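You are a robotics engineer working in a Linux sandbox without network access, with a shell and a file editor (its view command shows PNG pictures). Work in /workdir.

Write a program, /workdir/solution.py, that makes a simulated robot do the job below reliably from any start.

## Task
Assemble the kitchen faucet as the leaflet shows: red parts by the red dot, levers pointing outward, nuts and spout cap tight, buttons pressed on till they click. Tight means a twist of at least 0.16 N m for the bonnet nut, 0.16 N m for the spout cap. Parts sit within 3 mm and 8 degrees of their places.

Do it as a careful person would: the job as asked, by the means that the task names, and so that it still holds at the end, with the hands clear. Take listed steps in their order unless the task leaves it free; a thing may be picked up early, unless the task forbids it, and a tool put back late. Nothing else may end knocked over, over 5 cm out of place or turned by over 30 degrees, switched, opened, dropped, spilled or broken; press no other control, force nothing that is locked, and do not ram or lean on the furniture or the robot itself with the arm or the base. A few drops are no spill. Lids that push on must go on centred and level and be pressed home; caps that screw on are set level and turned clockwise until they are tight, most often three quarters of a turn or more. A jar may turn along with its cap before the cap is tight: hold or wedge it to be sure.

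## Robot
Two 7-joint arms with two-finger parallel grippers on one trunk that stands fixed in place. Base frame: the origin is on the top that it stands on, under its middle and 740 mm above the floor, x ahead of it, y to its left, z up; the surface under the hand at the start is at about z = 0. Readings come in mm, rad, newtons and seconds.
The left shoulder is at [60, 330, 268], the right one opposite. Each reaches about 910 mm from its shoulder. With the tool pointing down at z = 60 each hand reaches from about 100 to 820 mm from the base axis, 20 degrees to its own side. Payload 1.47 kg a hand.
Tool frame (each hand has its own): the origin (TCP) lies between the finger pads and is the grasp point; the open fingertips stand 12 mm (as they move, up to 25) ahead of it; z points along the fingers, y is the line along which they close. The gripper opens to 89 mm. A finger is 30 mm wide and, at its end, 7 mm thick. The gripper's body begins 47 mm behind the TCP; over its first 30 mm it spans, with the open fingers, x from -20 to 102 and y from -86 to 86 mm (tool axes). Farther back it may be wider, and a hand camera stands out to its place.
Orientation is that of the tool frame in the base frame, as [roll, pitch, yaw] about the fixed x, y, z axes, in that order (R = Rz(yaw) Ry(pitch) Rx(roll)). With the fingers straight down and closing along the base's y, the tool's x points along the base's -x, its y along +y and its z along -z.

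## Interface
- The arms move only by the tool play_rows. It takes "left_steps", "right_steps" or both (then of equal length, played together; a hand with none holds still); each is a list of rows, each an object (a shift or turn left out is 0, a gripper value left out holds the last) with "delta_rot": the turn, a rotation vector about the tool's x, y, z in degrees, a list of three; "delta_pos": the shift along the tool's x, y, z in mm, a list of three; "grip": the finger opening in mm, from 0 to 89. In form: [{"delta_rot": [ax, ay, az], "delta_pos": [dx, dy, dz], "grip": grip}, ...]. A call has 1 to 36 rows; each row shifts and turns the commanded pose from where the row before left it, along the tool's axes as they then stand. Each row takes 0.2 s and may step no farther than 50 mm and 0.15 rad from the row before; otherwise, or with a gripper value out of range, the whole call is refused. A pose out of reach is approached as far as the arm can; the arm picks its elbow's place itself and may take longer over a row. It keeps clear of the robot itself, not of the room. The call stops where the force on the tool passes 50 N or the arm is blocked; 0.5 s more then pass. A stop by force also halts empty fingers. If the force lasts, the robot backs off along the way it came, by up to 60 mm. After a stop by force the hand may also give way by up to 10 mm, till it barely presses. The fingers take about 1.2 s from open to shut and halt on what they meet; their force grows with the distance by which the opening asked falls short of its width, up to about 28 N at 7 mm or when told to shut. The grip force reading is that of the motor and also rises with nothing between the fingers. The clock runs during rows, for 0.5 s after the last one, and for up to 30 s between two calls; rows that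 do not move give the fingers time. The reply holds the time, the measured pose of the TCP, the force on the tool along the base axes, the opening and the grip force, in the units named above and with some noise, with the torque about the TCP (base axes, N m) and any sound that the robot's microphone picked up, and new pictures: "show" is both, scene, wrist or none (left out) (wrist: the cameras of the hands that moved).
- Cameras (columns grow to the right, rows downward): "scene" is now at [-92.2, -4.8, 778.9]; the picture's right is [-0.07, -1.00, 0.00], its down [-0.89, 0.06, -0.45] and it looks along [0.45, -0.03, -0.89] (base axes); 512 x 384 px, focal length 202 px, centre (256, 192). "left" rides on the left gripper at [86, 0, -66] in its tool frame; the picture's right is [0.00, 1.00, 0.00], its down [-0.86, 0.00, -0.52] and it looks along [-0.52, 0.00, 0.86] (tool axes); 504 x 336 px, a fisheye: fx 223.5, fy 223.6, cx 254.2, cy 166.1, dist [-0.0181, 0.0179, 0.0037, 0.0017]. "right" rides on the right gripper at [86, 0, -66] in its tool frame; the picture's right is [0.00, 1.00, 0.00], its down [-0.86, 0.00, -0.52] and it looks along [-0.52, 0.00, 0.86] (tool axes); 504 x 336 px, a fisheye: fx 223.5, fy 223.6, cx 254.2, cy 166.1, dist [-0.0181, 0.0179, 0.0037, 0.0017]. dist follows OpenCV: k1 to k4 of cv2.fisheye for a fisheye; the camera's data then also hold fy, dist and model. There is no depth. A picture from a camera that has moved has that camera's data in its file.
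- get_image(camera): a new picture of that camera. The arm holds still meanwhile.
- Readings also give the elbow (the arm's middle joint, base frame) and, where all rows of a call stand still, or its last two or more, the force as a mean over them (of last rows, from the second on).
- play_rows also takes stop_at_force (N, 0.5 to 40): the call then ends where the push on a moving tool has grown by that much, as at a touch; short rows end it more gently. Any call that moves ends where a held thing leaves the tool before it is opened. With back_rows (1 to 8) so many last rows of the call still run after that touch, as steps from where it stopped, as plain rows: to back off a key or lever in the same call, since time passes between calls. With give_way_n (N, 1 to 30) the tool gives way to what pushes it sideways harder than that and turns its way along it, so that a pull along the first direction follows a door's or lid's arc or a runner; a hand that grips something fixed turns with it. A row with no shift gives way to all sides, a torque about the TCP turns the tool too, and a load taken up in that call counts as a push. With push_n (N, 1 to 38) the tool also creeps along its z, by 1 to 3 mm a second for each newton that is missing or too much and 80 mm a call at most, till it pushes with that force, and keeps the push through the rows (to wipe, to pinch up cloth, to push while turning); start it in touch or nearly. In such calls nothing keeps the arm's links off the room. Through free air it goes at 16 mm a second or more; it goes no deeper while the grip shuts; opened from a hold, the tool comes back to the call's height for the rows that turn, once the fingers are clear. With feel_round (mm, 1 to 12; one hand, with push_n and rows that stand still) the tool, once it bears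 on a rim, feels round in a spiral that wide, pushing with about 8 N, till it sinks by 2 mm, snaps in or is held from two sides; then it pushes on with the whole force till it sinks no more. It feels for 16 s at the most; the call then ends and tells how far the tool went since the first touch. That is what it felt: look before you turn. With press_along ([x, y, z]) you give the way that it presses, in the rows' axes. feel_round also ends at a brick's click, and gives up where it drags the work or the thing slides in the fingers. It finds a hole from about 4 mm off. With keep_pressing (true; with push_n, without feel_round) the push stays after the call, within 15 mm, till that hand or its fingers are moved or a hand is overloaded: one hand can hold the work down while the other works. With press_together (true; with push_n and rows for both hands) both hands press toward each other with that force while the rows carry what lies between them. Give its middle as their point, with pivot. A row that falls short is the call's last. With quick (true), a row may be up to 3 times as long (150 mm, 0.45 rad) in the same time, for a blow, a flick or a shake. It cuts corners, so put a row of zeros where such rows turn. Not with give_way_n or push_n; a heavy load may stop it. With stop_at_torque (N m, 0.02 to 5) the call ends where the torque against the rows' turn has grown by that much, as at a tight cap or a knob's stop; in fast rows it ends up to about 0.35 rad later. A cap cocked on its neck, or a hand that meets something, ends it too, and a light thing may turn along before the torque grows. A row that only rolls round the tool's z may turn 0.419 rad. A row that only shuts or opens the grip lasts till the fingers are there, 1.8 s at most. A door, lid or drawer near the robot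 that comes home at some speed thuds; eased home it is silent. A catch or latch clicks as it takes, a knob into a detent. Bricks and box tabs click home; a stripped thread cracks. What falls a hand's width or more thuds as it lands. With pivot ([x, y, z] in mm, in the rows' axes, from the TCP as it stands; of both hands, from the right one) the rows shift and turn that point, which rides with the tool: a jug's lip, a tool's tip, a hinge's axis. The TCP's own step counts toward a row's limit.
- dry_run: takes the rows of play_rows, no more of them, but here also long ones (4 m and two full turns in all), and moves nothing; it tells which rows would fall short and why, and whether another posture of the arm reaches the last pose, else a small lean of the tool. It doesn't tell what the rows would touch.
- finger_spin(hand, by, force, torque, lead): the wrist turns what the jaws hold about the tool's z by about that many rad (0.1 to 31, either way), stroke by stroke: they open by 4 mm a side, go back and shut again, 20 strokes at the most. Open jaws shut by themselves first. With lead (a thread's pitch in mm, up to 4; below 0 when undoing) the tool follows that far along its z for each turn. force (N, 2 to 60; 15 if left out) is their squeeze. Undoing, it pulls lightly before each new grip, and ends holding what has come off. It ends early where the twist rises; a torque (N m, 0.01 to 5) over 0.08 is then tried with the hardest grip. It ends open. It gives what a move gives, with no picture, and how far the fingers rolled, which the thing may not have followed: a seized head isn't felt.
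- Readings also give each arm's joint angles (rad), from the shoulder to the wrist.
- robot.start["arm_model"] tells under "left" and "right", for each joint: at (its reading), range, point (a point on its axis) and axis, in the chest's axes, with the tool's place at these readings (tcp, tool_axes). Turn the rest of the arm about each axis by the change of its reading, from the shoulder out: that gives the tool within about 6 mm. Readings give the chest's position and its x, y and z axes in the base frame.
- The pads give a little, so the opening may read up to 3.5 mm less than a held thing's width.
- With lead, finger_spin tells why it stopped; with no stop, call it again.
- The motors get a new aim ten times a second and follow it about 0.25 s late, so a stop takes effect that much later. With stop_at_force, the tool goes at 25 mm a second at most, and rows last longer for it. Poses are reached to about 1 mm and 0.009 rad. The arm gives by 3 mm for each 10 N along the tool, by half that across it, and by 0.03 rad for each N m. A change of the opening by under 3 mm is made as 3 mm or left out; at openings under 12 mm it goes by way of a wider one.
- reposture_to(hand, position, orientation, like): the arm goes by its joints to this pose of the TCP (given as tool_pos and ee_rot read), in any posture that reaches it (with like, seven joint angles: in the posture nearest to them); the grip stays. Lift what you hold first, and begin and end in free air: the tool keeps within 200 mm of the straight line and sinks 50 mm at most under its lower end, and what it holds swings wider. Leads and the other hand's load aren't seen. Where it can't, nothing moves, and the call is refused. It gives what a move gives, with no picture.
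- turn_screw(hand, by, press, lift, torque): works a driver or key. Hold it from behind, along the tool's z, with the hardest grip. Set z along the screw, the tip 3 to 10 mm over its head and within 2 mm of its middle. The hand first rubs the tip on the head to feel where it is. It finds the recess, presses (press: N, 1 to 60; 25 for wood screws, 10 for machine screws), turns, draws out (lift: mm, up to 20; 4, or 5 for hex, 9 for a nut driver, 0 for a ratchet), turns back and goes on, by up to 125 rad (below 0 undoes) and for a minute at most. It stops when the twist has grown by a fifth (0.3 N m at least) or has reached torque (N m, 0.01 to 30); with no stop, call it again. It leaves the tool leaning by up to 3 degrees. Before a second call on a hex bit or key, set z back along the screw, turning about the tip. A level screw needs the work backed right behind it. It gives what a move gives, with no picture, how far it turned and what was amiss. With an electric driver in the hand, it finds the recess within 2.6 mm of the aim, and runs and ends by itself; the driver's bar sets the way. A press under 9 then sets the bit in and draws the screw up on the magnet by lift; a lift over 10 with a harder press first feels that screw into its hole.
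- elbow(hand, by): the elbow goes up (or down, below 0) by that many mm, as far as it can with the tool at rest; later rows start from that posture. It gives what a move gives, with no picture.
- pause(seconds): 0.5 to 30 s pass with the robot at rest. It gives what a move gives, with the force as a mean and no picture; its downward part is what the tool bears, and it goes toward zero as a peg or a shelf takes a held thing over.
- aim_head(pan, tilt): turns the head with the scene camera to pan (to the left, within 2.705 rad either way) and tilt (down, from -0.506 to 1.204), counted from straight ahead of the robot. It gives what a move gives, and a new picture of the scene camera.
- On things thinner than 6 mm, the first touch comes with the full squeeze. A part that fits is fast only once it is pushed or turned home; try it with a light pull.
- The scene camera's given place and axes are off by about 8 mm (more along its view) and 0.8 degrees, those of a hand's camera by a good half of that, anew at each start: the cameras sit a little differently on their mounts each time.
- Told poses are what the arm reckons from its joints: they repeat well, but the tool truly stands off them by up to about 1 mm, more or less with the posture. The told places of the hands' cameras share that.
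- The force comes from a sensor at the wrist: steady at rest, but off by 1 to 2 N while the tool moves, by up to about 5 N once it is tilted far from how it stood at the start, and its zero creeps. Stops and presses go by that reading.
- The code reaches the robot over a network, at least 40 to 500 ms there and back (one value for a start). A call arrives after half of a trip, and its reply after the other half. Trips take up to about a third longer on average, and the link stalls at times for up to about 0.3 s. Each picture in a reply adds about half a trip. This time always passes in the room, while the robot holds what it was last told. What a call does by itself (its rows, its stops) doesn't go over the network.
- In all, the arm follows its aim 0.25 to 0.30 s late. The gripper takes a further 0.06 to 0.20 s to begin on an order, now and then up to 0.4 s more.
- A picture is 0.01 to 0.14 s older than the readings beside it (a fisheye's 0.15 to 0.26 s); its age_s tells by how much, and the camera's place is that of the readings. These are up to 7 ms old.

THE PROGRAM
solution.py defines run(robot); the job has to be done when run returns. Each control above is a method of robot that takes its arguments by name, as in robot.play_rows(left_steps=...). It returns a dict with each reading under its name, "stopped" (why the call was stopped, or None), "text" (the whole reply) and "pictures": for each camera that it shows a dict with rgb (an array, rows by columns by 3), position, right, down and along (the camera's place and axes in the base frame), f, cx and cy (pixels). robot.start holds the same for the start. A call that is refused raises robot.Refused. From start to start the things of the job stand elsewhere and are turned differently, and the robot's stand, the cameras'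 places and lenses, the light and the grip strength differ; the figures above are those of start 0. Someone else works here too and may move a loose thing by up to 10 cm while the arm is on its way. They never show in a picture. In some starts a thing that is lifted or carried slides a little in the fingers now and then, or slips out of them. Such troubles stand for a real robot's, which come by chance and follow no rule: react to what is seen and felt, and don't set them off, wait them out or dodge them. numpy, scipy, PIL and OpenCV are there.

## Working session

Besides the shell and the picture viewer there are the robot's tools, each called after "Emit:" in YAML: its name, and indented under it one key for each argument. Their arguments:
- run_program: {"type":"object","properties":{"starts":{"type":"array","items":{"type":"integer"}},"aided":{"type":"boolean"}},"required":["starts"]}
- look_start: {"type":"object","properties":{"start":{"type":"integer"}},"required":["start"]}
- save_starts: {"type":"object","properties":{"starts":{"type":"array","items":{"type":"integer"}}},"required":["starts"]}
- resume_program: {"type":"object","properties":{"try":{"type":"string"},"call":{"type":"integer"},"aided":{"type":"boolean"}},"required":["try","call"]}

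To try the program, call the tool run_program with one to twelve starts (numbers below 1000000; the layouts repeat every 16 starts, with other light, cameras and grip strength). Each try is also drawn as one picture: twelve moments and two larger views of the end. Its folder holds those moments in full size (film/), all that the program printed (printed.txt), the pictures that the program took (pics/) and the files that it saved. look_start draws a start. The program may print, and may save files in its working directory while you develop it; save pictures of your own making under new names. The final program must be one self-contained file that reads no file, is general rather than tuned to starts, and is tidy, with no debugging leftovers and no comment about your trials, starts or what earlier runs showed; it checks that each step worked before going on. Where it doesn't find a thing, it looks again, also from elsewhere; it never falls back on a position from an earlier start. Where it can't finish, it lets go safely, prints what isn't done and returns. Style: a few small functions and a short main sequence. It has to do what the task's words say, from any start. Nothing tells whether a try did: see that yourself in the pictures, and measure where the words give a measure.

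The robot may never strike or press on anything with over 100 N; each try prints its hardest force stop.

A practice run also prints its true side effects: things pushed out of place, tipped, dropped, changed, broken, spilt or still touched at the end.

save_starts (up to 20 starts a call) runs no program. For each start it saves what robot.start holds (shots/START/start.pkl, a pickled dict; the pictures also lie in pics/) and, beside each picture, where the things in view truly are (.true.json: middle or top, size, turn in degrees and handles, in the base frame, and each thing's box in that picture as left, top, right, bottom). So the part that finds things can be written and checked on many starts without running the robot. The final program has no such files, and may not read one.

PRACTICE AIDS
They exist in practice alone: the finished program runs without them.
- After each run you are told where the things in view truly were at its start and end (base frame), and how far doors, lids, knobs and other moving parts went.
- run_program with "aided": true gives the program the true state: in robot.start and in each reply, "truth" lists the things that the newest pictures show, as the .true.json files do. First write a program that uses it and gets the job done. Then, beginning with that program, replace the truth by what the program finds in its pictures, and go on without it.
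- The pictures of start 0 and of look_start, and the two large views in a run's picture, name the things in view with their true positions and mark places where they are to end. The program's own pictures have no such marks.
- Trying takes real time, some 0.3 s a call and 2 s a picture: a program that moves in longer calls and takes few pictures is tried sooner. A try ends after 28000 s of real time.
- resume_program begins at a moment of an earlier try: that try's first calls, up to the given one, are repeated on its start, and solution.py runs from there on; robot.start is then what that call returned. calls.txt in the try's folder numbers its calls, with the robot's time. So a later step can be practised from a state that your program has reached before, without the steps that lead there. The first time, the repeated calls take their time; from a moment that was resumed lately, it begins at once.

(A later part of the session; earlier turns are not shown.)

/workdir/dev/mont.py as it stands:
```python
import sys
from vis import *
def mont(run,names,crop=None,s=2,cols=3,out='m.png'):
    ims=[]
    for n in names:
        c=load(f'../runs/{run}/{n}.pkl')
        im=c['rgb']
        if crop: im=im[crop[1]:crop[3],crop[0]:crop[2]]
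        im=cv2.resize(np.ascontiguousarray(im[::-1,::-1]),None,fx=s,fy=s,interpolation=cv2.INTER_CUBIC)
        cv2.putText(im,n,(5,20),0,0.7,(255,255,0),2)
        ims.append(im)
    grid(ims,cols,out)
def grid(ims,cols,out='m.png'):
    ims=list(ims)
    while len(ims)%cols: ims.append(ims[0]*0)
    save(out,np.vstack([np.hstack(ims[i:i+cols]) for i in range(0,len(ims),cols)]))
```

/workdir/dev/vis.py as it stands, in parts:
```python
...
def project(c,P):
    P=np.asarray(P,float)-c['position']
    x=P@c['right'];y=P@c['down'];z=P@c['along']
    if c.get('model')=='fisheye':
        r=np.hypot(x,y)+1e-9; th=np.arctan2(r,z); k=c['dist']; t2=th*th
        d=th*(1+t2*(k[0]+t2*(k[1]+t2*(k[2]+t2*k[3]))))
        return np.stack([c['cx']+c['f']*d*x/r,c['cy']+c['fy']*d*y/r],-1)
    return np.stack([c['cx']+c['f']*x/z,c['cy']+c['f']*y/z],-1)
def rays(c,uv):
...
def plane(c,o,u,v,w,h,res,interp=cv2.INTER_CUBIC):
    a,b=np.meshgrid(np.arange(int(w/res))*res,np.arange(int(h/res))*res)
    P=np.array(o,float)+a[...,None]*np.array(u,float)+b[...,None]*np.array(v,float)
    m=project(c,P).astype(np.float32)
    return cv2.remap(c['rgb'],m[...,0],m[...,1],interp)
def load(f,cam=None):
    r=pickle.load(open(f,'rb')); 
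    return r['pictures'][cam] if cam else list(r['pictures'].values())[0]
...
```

View /workdir/dev/m.png

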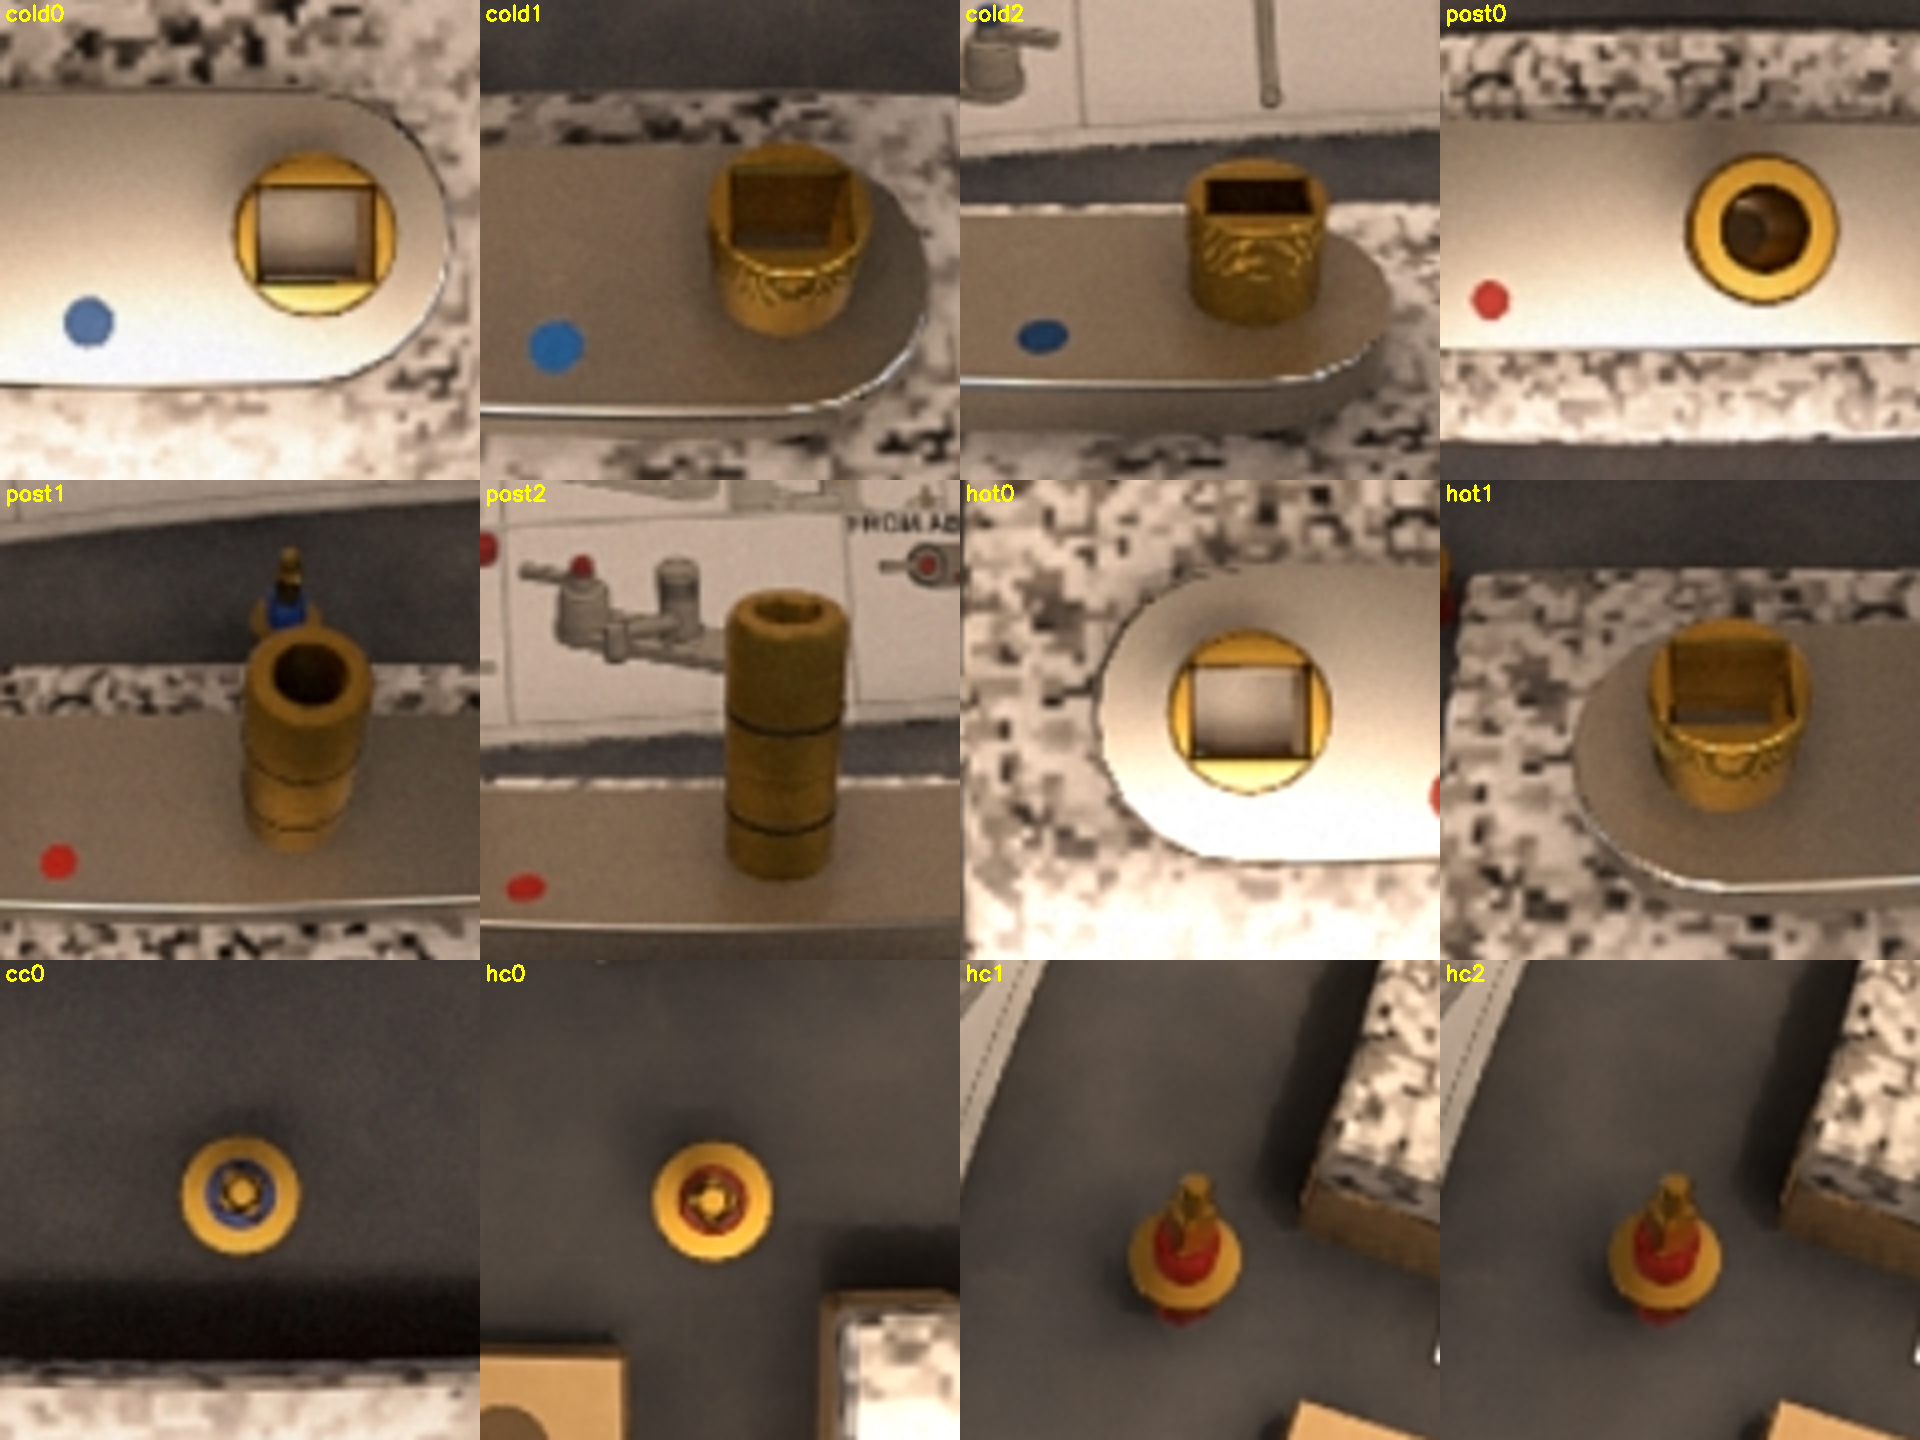

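View /workdir/dev/m2.png

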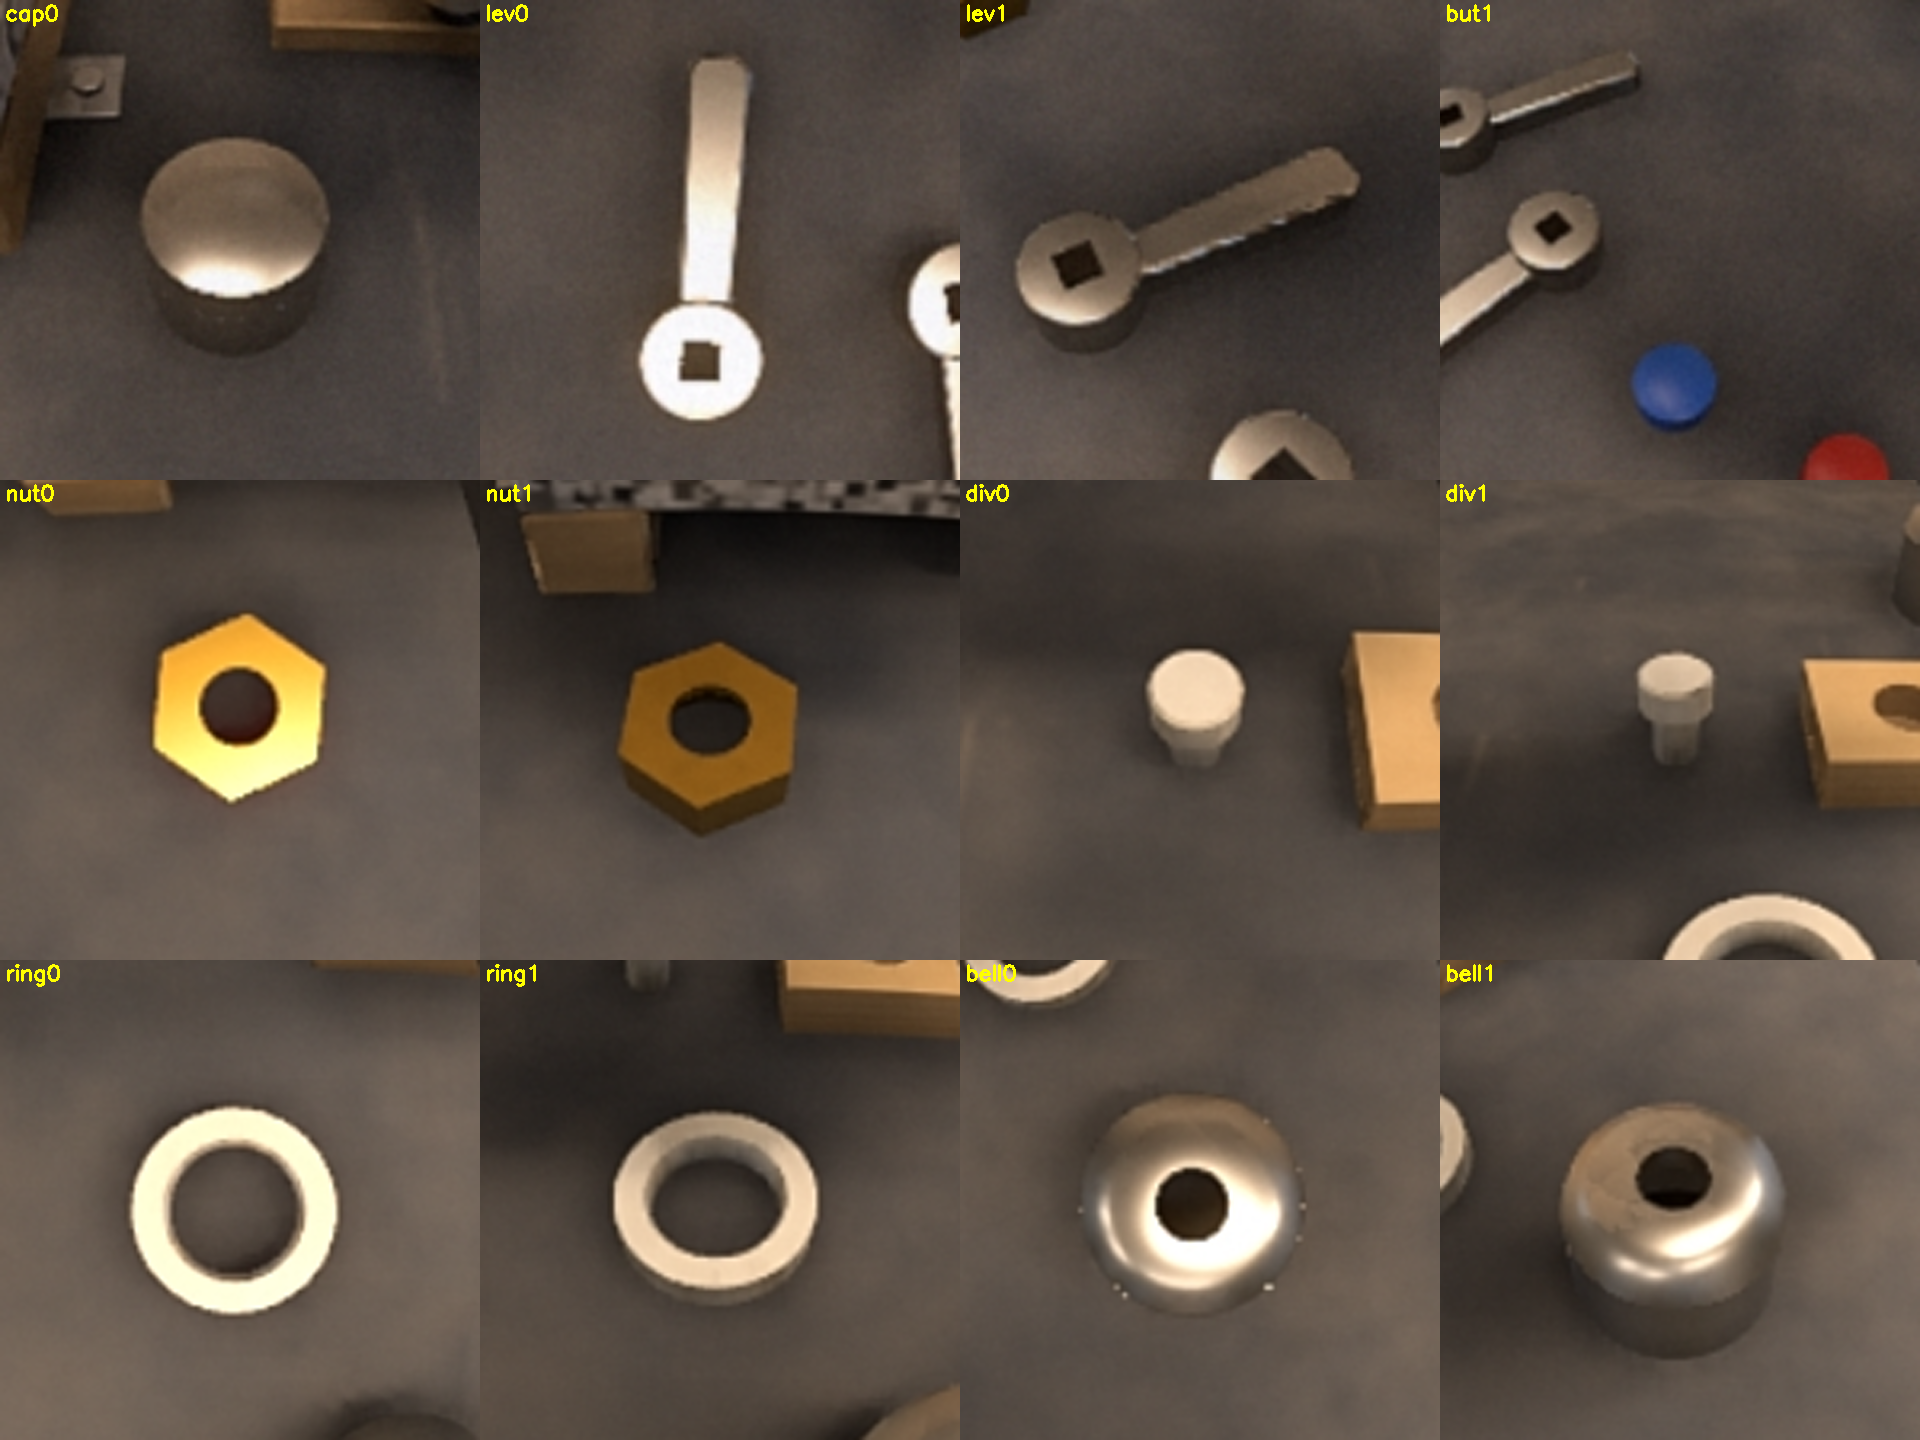

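View /workdir/dev/m3.png

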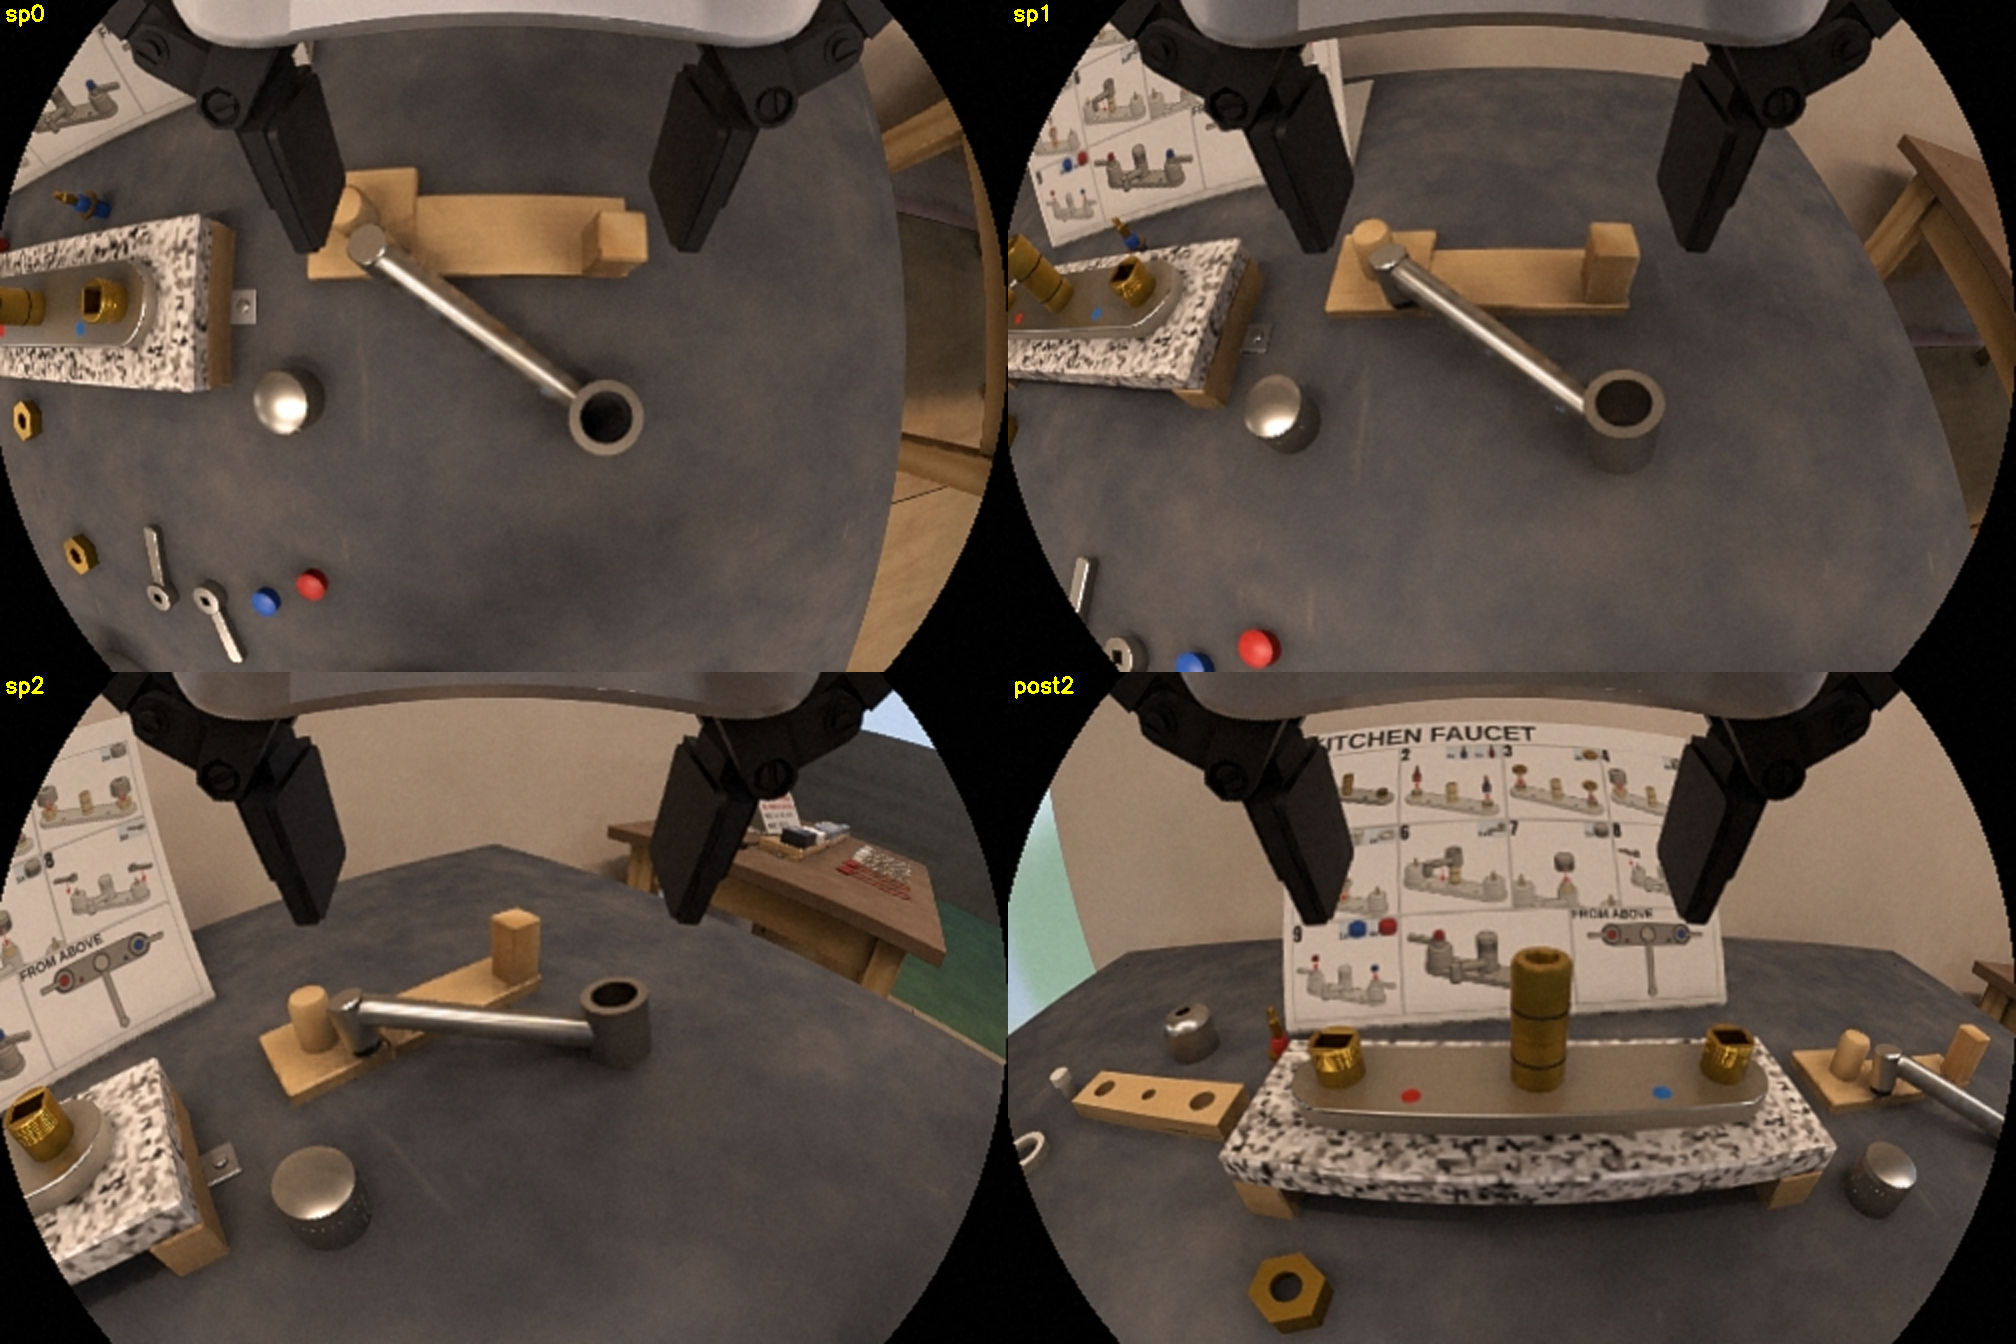

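```bash
cd /workdir/dev && cat > ba.py <<'E'
from vis import *
from scipy.spatial.transform import Rotation as Rot
from scipy.optimize import least_squares
import itertools
def loadv(f):
    r=pickle.load(open(f,'rb')); h,c=list(r['pictures'].items())[0]
    c=dict(c); c['p']=np.array(r[h+'_tool_pos']); c['R']=Rot.from_euler('xyz',r[h+'_ee_rot']).as_matrix(); c['hand']=h
    c['A']=np.stack([c['right'],c['down'],c['along']],1); c['gap']=r[h+'_finger_gap']
    return c
def corr(c,x):
    c=dict(c); A=c['A']; c['position']=c['position']+A@x[:3]
    A=A@Rot.from_rotvec(x[3:6]/100).as_matrix(); c['right'],c['down'],c['along']=A.T
    return c
def matches(V):
    sift=cv2.SIFT_create(contrastThreshold=0.02,enable_precise_upscale=True)
    F=[]
    for c in V:
        g=cv2.cvtColor(c['rgb'],cv2.COLOR_RGB2GRAY)
        k,d=sift.detectAndCompute(g,None); F.append((np.array([p.pt for p in k]),d))
    M=[]
    for i,j in itertools.combinations(range(len(V)),2):
        m=[a for a,b in cv2.BFMatcher().knnMatch(F[i][1],F[j][1],2) if a.distance<0.7*b.distance]
        if len(m)<10: continue
        a=F[i][0][[x.queryIdx for x in m]]; b=F[j][0][[x.trainIdx for x in m]]
        k=np.linalg.norm(a-b,axis=1)>3
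        M.append((i,j,a[k],b[k]))
    return M
def epi(V,M):
    out=[]
    for i,j,a,b in M:
        da=rays(V[i],a);db=rays(V[j],b);t=V[j]['position']-V[i]['position']
        na=np.cross(t,da);nb=np.cross(t,db)
        out.append(223*np.sum(na*db,1)/np.sqrt(np.sum(na*na,1)+np.sum(nb*nb,1)))
    return np.concatenate(out)
def calib(V,verbose=True):
    M=matches(V)
    x=np.zeros(6)
    for fs in (3,1,0.3):
        x=least_squares(lambda x:epi([corr(c,x) for c in V],M),x,loss='cauchy',f_scale=fs).x
    e=epi([corr(c,x) for c in V],M)
    if verbose: print(len(e),np.round(x,2),'median',np.median(abs(e)), 'tool-frame',np.round(V[0]['R'].T@(corr(V[0],x)['position']-V[0]['p']),2))
    return x,M
if __name__=='__main__':
    R='../runs/004_start0/'
    V=[loadv(R+n+'.pkl') for n in 'cold0 cold1 cold2 post0 post1 post2 hot0 hot1 cc0 sp0 sp1 sp2 cap0'.split()]
    for c in V: print(np.round(c['R'].T@(c['position']-c['p']),2),np.round((c['R'].T@c['A'])[:,2],4))
    x,M=calib(V)
    V2=[loadv(R+f'leaf{i}.pkl') for i in range(12)]
    calib(V2)
    calib(V+V2[::3])
    V3=[loadv(R+n+'.pkl') for n in 'nut0 nut1 hc0 hc1 div0 div1 ring0 ring1 bell0 bell1'.split()]
    calib(V3)
E
time python3 ba.py
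```

```text
Traceback (most recent call last):
  File "/workdir/dev/ba.py", line 45, in <module>
    V=[loadv(R+n+'.pkl') for n in 'cold0 cold1 cold2 post0 post1 post2 hot0 hot1 cc0 sp0 sp1 sp2 cap0'.split()]
       ~~~~~^^^^^^^^^^^^
  File "/workdir/dev/ba.py", line 7, in loadv
    c=dict(c); c['p']=np.array(r[h+'_tool_pos']); c['R']=Rot.from_euler('xyz',r[h+'_ee_rot']).as_matrix(); c['hand']=h
                               ~^^^^^^^^^^^^^^^
KeyError: 'right_tool_pos'

real	0m0.822s
user	0m0.587s
sys	0m0.170s
```

```bash
cd /workdir/dev && python3 -c "
import pickle
r=pickle.load(open('../runs/004_start0/cold0.pkl','rb'))
print({k:v for k,v in r.items() if k not in('pictures','truth')}); print({k:v for k,v in r['pictures']['right'].items() if k!='rgb'})
print(r['truth'])
"; cat ../runs/004_start0/pics/ 2>/dev/null; ls ../runs/004_start0/pics | head
```

```text
{'stopped': None, 'text': 'taken', 'taken': ''}
{'position': array([ 399.4, -138.7,  225.8]), 'right': array([2.7e-03, 1.0e+00, 3.0e-04]), 'down': array([ 1.    , -0.0027,  0.0016]), 'along': array([ 1.6e-03,  3.0e-04, -1.0e+00]), 'f': 223.5, 'cx': 254.2, 'cy': 166.1, 'fy': 223.6, 'dist': array([-0.0181,  0.0179,  0.0037,  0.0017]), 'model': 'fisheye', 'age_s': 0.218}
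[{'name': 'hot cartridge', 'centre': [476.0, 135.0, 30.0], 'size': [24.0, 24.0, 60.0], 'yaw': 133.0, 'tilt': 0, 'foot_top_z': [0.0, 60.0]}, {'name': 'bell cover', 'centre': [268.0, 302.0, 20.0], 'size': [51.0, 51.0, 40.0], 'yaw': 67.0, 'tilt': 0, 'foot_top_z': [0.0, 40.0]}, {'name': 'lever handle', 'centre': [186.0, -110.0, 8.0], 'size': [79.0, 26.0, 16.0], 'yaw': -4.0, 'tilt': 0, 'foot_top_z': [0.0, 16.0]}, {'name': 'cold cartridge', 'centre': [489.0, -53.0, 30.0], 'size': [24.0, 24.0, 60.0], 'yaw': -104.0, 'tilt': 0, 'foot_top_z': [0.0, 60.0]}, {'name': 'bell cover', 'centre': [506.0, 253.0, 20.0], 'size': [51.0, 51.0, 40.0], 'yaw': 169.0, 'tilt': 0, 'foot_top_z': [0.0, 40.0]}, {'name': 'lever handle', 'centre': [145.0, -169.0, 8.0], 'size': [79.0, 26.0, 16.0], 'yaw': -169.0, 'tilt': 0, 'foot_top_z': [0.0, 16.0]}, {'name': 'spray diverter', 'centre': [419.0, 362.0, 14.0], 'size': [19.0, 19.0, 27.0], 'yaw': -9.0, 'tilt': 0, 'foot_top_z': [0.0, 28.0]}, {'name': 'bearing ring', 'centre': [342.0, 343.0, 5.0], 'size': [43.0, 43.0, 9.0], 'yaw': 91.0, 'tilt': 0, 'foot_top_z': [0.0, 9.0]}, {'name': 'swivel spout', 'centre': [375.0, -396.0, 29.0], 'size': [40.0, 182.0, 87.0], 'yaw': 144.0, 'tilt': 15, 'foot_top_z': [-37.0, 95.0]}, {'name': 'bonnet nut', 'centre': [173.0, 4.0, 8.0], 'size': [34.0, 39.0, 15.0], 'yaw': -149.0, 'tilt': 0, 'foot_top_z': [0.0, 15.0]}, {'name': 'hot button', 'centre': [202.0, -262.0, 6.0], 'size': [21.0, 21.0, 13.0], 'yaw': 75.0, 'tilt': 0, 'foot_top_z': [0.0, 13.0]}, {'name': 'bonnet nut', 'centre': [299.0, 65.0, 8.0], 'size': [34.0, 39.0, 15.0], 'yaw': 24.0, 'tilt': 0, 'foot_top_z': [0.0, 15.0]}, {'name': 'cold button', 'centre': [178.0, -219.0, 6.0], 'size': [21.0, 21.0, 13.0], 'yaw': -17.0, 'tilt': 0, 'foot_top_z': [0.0, 13.0]}, {'name': 'spout cap',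 'centre': [339.0, -264.0, 16.0], 'size': [40.0, 40.0, 32.0], 'yaw': 27.0, 'tilt': 0, 'foot_top_z': [0.0, 32.0]}, {'name': 'leaflet', 'centre': [654.0, -36.0, 133.0], 'size': [420.0, 193.0, 265.0], 'yaw': -83.0, 'tilt': 0, 'foot_top_z': [0.0, 265.0]}]
000_left.json
000_left.png
000_right.json
000_right.png
000_scene.json
000_scene.png
005_right.json
005_right.png
008_right.json
008_right.png
```

```bash
cd /workdir/dev && python3 - <<'E'
import pickle,numpy as np
from scipy.spatial.transform import Rotation as Rot
for s in range(16):
    r=pickle.load(open(f'../shots/{s}/start.pkl','rb'))
    for h in('left','right'):
        c=r['pictures'][h];p=np.array(r[h+'_tool_pos']);R=Rot.from_euler('xyz',r[h+'_ee_rot']).as_matrix()
        A=np.stack([c['right'],c['down'],c['along']],1)
        print(s,h,np.round(R.T@(c['position']-p),1),np.round((R.T@A)[:,2],3),np.round((R.T@A)[:,0],3),c['f'],c['fy'],c['cx'],c['cy'],c['dist'],c['age_s'],c['rgb'].shape)
    print('   ',r['pictures']['scene']['f'],r['pictures']['scene']['position'])
E
sed -i "s/c=dict(c); c\['p'\].*/c=dict(c); c['hand']=h/; s/; c\['gap'\]=r\[h+'_finger_gap'\]/; c['R']=c['A']@MOUNT.T; c['p']=c['position']-c['R']@[86.4,0,-66.4]/; s/^def loadv/MOUNT=np.array([[0,1,0],[-0.856,0,-0.517],[-0.517,0,0.856]]).T\ndef loadv/; /for c in V: print/d" ba.py; time python3 ba.py
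```

```text
0 left [ 86.3   0.5 -66.5] [-0.517 -0.     0.856] [0. 1. 0.] 223.5 223.6 254.2 166.1 [-0.0181  0.0179  0.0037  0.0017] 0.167 (336, 504, 3)
0 right [ 86.8   0.4 -66.5] [-0.517 -0.     0.856] [-0.002  1.    -0.001] 223.5 223.6 254.2 166.1 [-0.0181  0.0179  0.0037  0.0017] 0.218 (336, 504, 3)
    202.4 [-92.2  -4.8 778.9]
1 left [ 86.4  -0.1 -66.3] [-0.515 -0.002  0.857] [-0.001  1.     0.002] 223.5 223.6 254.2 166.1 [-0.0181  0.0179  0.0037  0.0017] 0.246 (336, 504, 3)
1 right [ 86.1  -0.2 -66.6] [-0.515 -0.001  0.857] [-0.002  1.     0.   ] 223.5 223.6 254.2 166.1 [-0.0181  0.0179  0.0037  0.0017] 0.193 (336, 504, 3)
    191.3 [-9.010e+01 -3.000e-01  7.807e+02]
2 left [ 87.    0.1 -66.5] [-0.517 -0.     0.856] [0.    1.    0.001] 223.5 223.6 254.2 166.1 [-0.0181  0.0179  0.0037  0.0017] 0.209 (336, 504, 3)
2 right [ 87.   -0.2 -66.2] [-0.517  0.     0.856] [ 0.  1. -0.] 223.5 223.6 254.2 166.1 [-0.0181  0.0179  0.0037  0.0017] 0.197 (336, 504, 3)
    191.8 [-88.6 -32.7 789.5]
3 left [ 86.3   0.5 -66.3] [-0.516 -0.001  0.856] [-0.001  1.     0.001] 223.5 223.6 254.2 166.1 [-0.0181  0.0179  0.0037  0.0017] 0.219 (336, 504, 3)
3 right [ 86.6   0.3 -66.4] [-0.515 -0.001  0.857] [-0.001  1.     0.001] 223.5 223.6 254.2 166.1 [-0.0181  0.0179  0.0037  0.0017] 0.229 (336, 504, 3)
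    191.3 [-91.7  -6.7 779.5]
4 left [ 86.6  -0.6 -66.5] [-0.517 -0.001  0.856] [0.002 1.    0.002] 223.5 223.6 254.2 166.1 [-0.0181  0.0179  0.0037  0.0017] 0.243 (336, 504, 3)
4 right [ 86.1  -0.6 -66.6] [-0.516 -0.001  0.857] [0.002 1.    0.002] 223.5 223.6 254.2 166.1 [-0.0181  0.0179  0.0037  0.0017] 0.187 (336, 504, 3)
    237.3 [-96.9  11.7 775.8]
5 left [ 86.9  -0.3 -66.3] [-0.518  0.     0.855] [ 0.  1. -0.] 223.5 223.6 254.2 166.1 [-0.0181  0.0179  0.0037  0.0017] 0.235 (336, 504, 3)
5 right [ 86.3  -0.9 -66.4] [-0.518  0.001  0.855] [ 0.001  1.    -0.001] 223.5 223.6 254.2 166.1 [-0.0181  0.0179  0.0037  0.0017] 0.215 (336, 504, 3)
    211.9 [-91.5   2.8 779.3]
6 left [ 86.4   0.2 -66.5] [-0.517  0.     0.856] [0. 1. 0.] 223.5 223.6 254.2 166.1 [-0.0181  0.0179  0.0037  0.0017] 0.222 (336, 504, 3)
6 right [ 86.4   0.8 -66.5] [-0.516 -0.002  0.856] [-0.001  1.     0.002] 223.5 223.6 254.2 166.1 [-0.0181  0.0179  0.0037  0.0017] 0.242 (336, 504, 3)
    242.0 [-90.   -4.6 780.8]
7 left [ 86.9  -0.2 -66.1] [-0.516 -0.     0.857] [0.002 1.    0.002] 223.5 223.6 254.2 166.1 [-0.0181  0.0179  0.0037  0.0017] 0.16 (336, 504, 3)
7 right [ 86.6  -0.3 -66.5] [-0.516 -0.001  0.857] [0.001 1.    0.002] 223.5 223.6 254.2 166.1 [-0.0181  0.0179  0.0037  0.0017] 0.193 (336, 504, 3)
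    192.7 [-90.3 -17.7 782.5]
8 left [ 85.8   0.3 -66.3] [-0.518 -0.001  0.856] [0.    1.    0.001] 223.5 223.6 254.2 166.1 [-0.0181  0.0179  0.0037  0.0017] 0.225 (336, 504, 3)
8 right [ 86.6   0.2 -66.5] [-0.516  0.001  0.856] [ 0.002  1.    -0.   ] 223.5 223.6 254.2 166.1 [-0.0181  0.0179  0.0037  0.0017] 0.182 (336, 504, 3)
    199.4 [-91.1 -19.4 782.1]
9 left [ 86.1  -0.1 -66.3] [-0.517  0.     0.856] [-0.002  1.    -0.001] 223.5 223.6 254.2 166.1 [-0.0181  0.0179  0.0037  0.0017] 0.16 (336, 504, 3)
9 right [ 86.1   0.2 -66.6] [-0.517 -0.     0.856] [-0.003  1.    -0.001] 223.5 223.6 254.2 166.1 [-0.0181  0.0179  0.0037  0.0017] 0.245 (336, 504, 3)
    258.3 [-98.4 -18.6 775.9]
10 left [ 86.4   0.4 -66.5] [-0.517 -0.     0.856] [0.001 1.    0.001] 223.5 223.6 254.2 166.1 [-0.0181  0.0179  0.0037  0.0017] 0.233 (336, 504, 3)
10 right [ 86.8   0.7 -66.4] [-0.518 -0.     0.855] [0.001 1.    0.001] 223.5 223.6 254.2 166.1 [-0.0181  0.0179  0.0037  0.0017] 0.24 (336, 504, 3)
    253.3 [-88.7  -5.7 782.1]
11 left [ 85.7   0.1 -66.2] [-0.518 -0.     0.855] [0. 1. 0.] 223.5 223.6 254.2 166.1 [-0.0181  0.0179  0.0037  0.0017] 0.216 (336, 504, 3)
11 right [ 86.    0.6 -66.1] [-0.518  0.     0.856] [0.001 1.    0.   ] 223.5 223.6 254.2 166.1 [-0.0181  0.0179  0.0037  0.0017] 0.23 (336, 504, 3)
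    212.3 [-90.8  -7.3 780.3]
12 left [ 86.2   0.5 -66.6] [-0.517  0.     0.856] [0.001 1.    0.   ] 223.5 223.6 254.2 166.1 [-0.0181  0.0179  0.0037  0.0017] 0.212 (336, 504, 3)
12 right [ 86.7   0.6 -66.7] [-0.517 -0.002  0.856] [-0.002  1.     0.001] 223.5 223.6 254.2 166.1 [-0.0181  0.0179  0.0037  0.0017] 0.176 (336, 504, 3)
    224.5 [-93.  -17.3 779.9]
13 left [ 86.9  -0.7 -66.2] [-0.516 -0.001  0.857] [-0.     1.     0.001] 223.5 223.6 254.2 166.1 [-0.0181  0.0179  0.0037  0.0017] 0.187 (336, 504, 3)
13 right [ 86.4  -0.5 -66.3] [-0.516 -0.001  0.856] [-0.001  1.     0.001] 223.5 223.6 254.2 166.1 [-0.0181  0.0179  0.0037  0.0017] 0.225 (336, 504, 3)
    220.4 [-96.7  -7.6 775.3]
14 left [ 86.   -0.1 -66.5] [-0.516  0.001  0.857] [-0.     1.    -0.001] 223.5 223.6 254.2 166.1 [-0.0181  0.0179  0.0037  0.0017] 0.234 (336, 504, 3)
14 right [ 86.2   0.6 -66.4] [-0.516  0.     0.856] [-0.001  1.    -0.   ] 223.5 223.6 254.2 166.1 [-0.0181  0.0179  0.0037  0.0017] 0.195 (336, 504, 3)
    208.7 [-91.8  -1.8 779.1]
15 left [ 86.3   0.5 -66.1] [-0.517 -0.     0.856] [0. 1. 0.] 223.5 223.6 254.2 166.1 [-0.0181  0.0179  0.0037  0.0017] 0.221 (336, 504, 3)
15 right [ 86.8   0.6 -66.4] [-0.517 -0.001  0.856] [-0.001  1.     0.001] 223.5 223.6 254.2 166.1 [-0.0181  0.0179  0.0037  0.0017] 0.186 (336, 504, 3)
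    207.8 [-92.5 -23.9 782.2]
3828 [ 0.27 -1.22 -2.99 -0.81 -0.37  0.39] median 0.24955486618258166 tool-frame [ 89.     0.27 -68.33]
4212 [-0.53 -0.05 -2.95 -0.49 -0.33  0.43] median 3.1112789634749327 tool-frame [ 87.97  -0.53 -68.9 ]
5235 [ 0.26 -0.98 -3.01 -0.68 -0.36  0.36] median 0.3546728130940727 tool-frame [ 88.8    0.26 -68.47]
912 [ 0.3   1.21 -3.17 -0.04 -0.44  0.08] median 15.719693351643539 tool-frame [ 87.01   0.3  -69.75]
real	0m10.835s
user	0m16.705s
sys	0m0.403s
```

```bash
cd /workdir/dev && cat > g1.py <<'E'
from ba import *
from mont import grid
R='../runs/004_start0/'
X={'right':np.array([0.27,-1.22,-2.99,-0.81,-0.37,0.39])}
def L(n):
    c=loadv(R+n+'.pkl'); return corr(c,X[c['hand']])
def ruled(c,o,u,v,w,h,res,step=10,a0=0,b0=0,sa=1,sb=1):
    im=plane(c,o,u,v,w,h,res).copy()
    for k in np.arange(0,w,step):
        x=int(round(k/res)); im[::6,x]=(0,255,255); cv2.putText(im,f'{a0+sa*k:.0f}',(x+2,12),0,0.4,(0,255,0),1)
    for k in np.arange(0,h,step):
        y=int(round(k/res)); im[y,::6]=(0,255,255); cv2.putText(im,f'{b0+sb*k:.0f}',(2,y+12),0,0.4,(0,255,0),1)
    return im
def top(c,x,y,z,w,res,step=10): return ruled(c,[x+w/2,y+w/2,z],[0,-1,0],[-1,0,0],w,w,res,step,y+w/2,x+w/2,-1,-1)
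if __name__=='__main__':
    V=[L(n) for n in 'cold0 cold1 cold2 post0 post1 post2 hot0 hot1 cc0'.split()]
    M=matches(V)
    P=[]
    for i,j,a,b in M:
        da=rays(V[i],a);db=rays(V[j],b)
        for p,q in zip(da,db):
            A=2*np.eye(3)-np.outer(p,p)-np.outer(q,q)
            if p@q>0.93: continue
            x=np.linalg.solve(A,(np.eye(3)-np.outer(p,p))@V[i]['position']+(np.eye(3)-np.outer(q,q))@V[j]['position'])
            if np.linalg.norm(project(V[i],x)-a[np.argmax(da@p)])<0.5: P.append(x)
    P=np.array(P); k=(P[:,0]>345)&(P[:,0]<460)&(abs(P[:,1]+40)<150)
    print(np.histogram(P[k,2],np.arange(40,70,1)))
    grid([top(L('cold0'),400,-150,75,80,0.125),top(L('cold1'),400,-150,75,80,0.125),top(L('cold2'),400,-150,75,80,0.125),
          top(L('post0'),400,-40,125,80,0.125),top(L('post1'),400,-40,125,80,0.125),top(L('post2'),400,-40,125,80,0.125)],3)
E
python3 g1.py
```

```text
(array([  0,   0,   1,   0,   1,   6,  66, 411, 555,  91,   7,   0,   0,
         0,   0,   0,   0,   0,   0,   0,   0,   0,   0,   0,   0,   0,
         0,   0,   0]), array([40, 41, 42, 43, 44, 45, 46, 47, 48, 49, 50, 51, 52, 53, 54, 55, 56,
       57, 58, 59, 60, 61, 62, 63, 64, 65, 66, 67, 68, 69]))
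```

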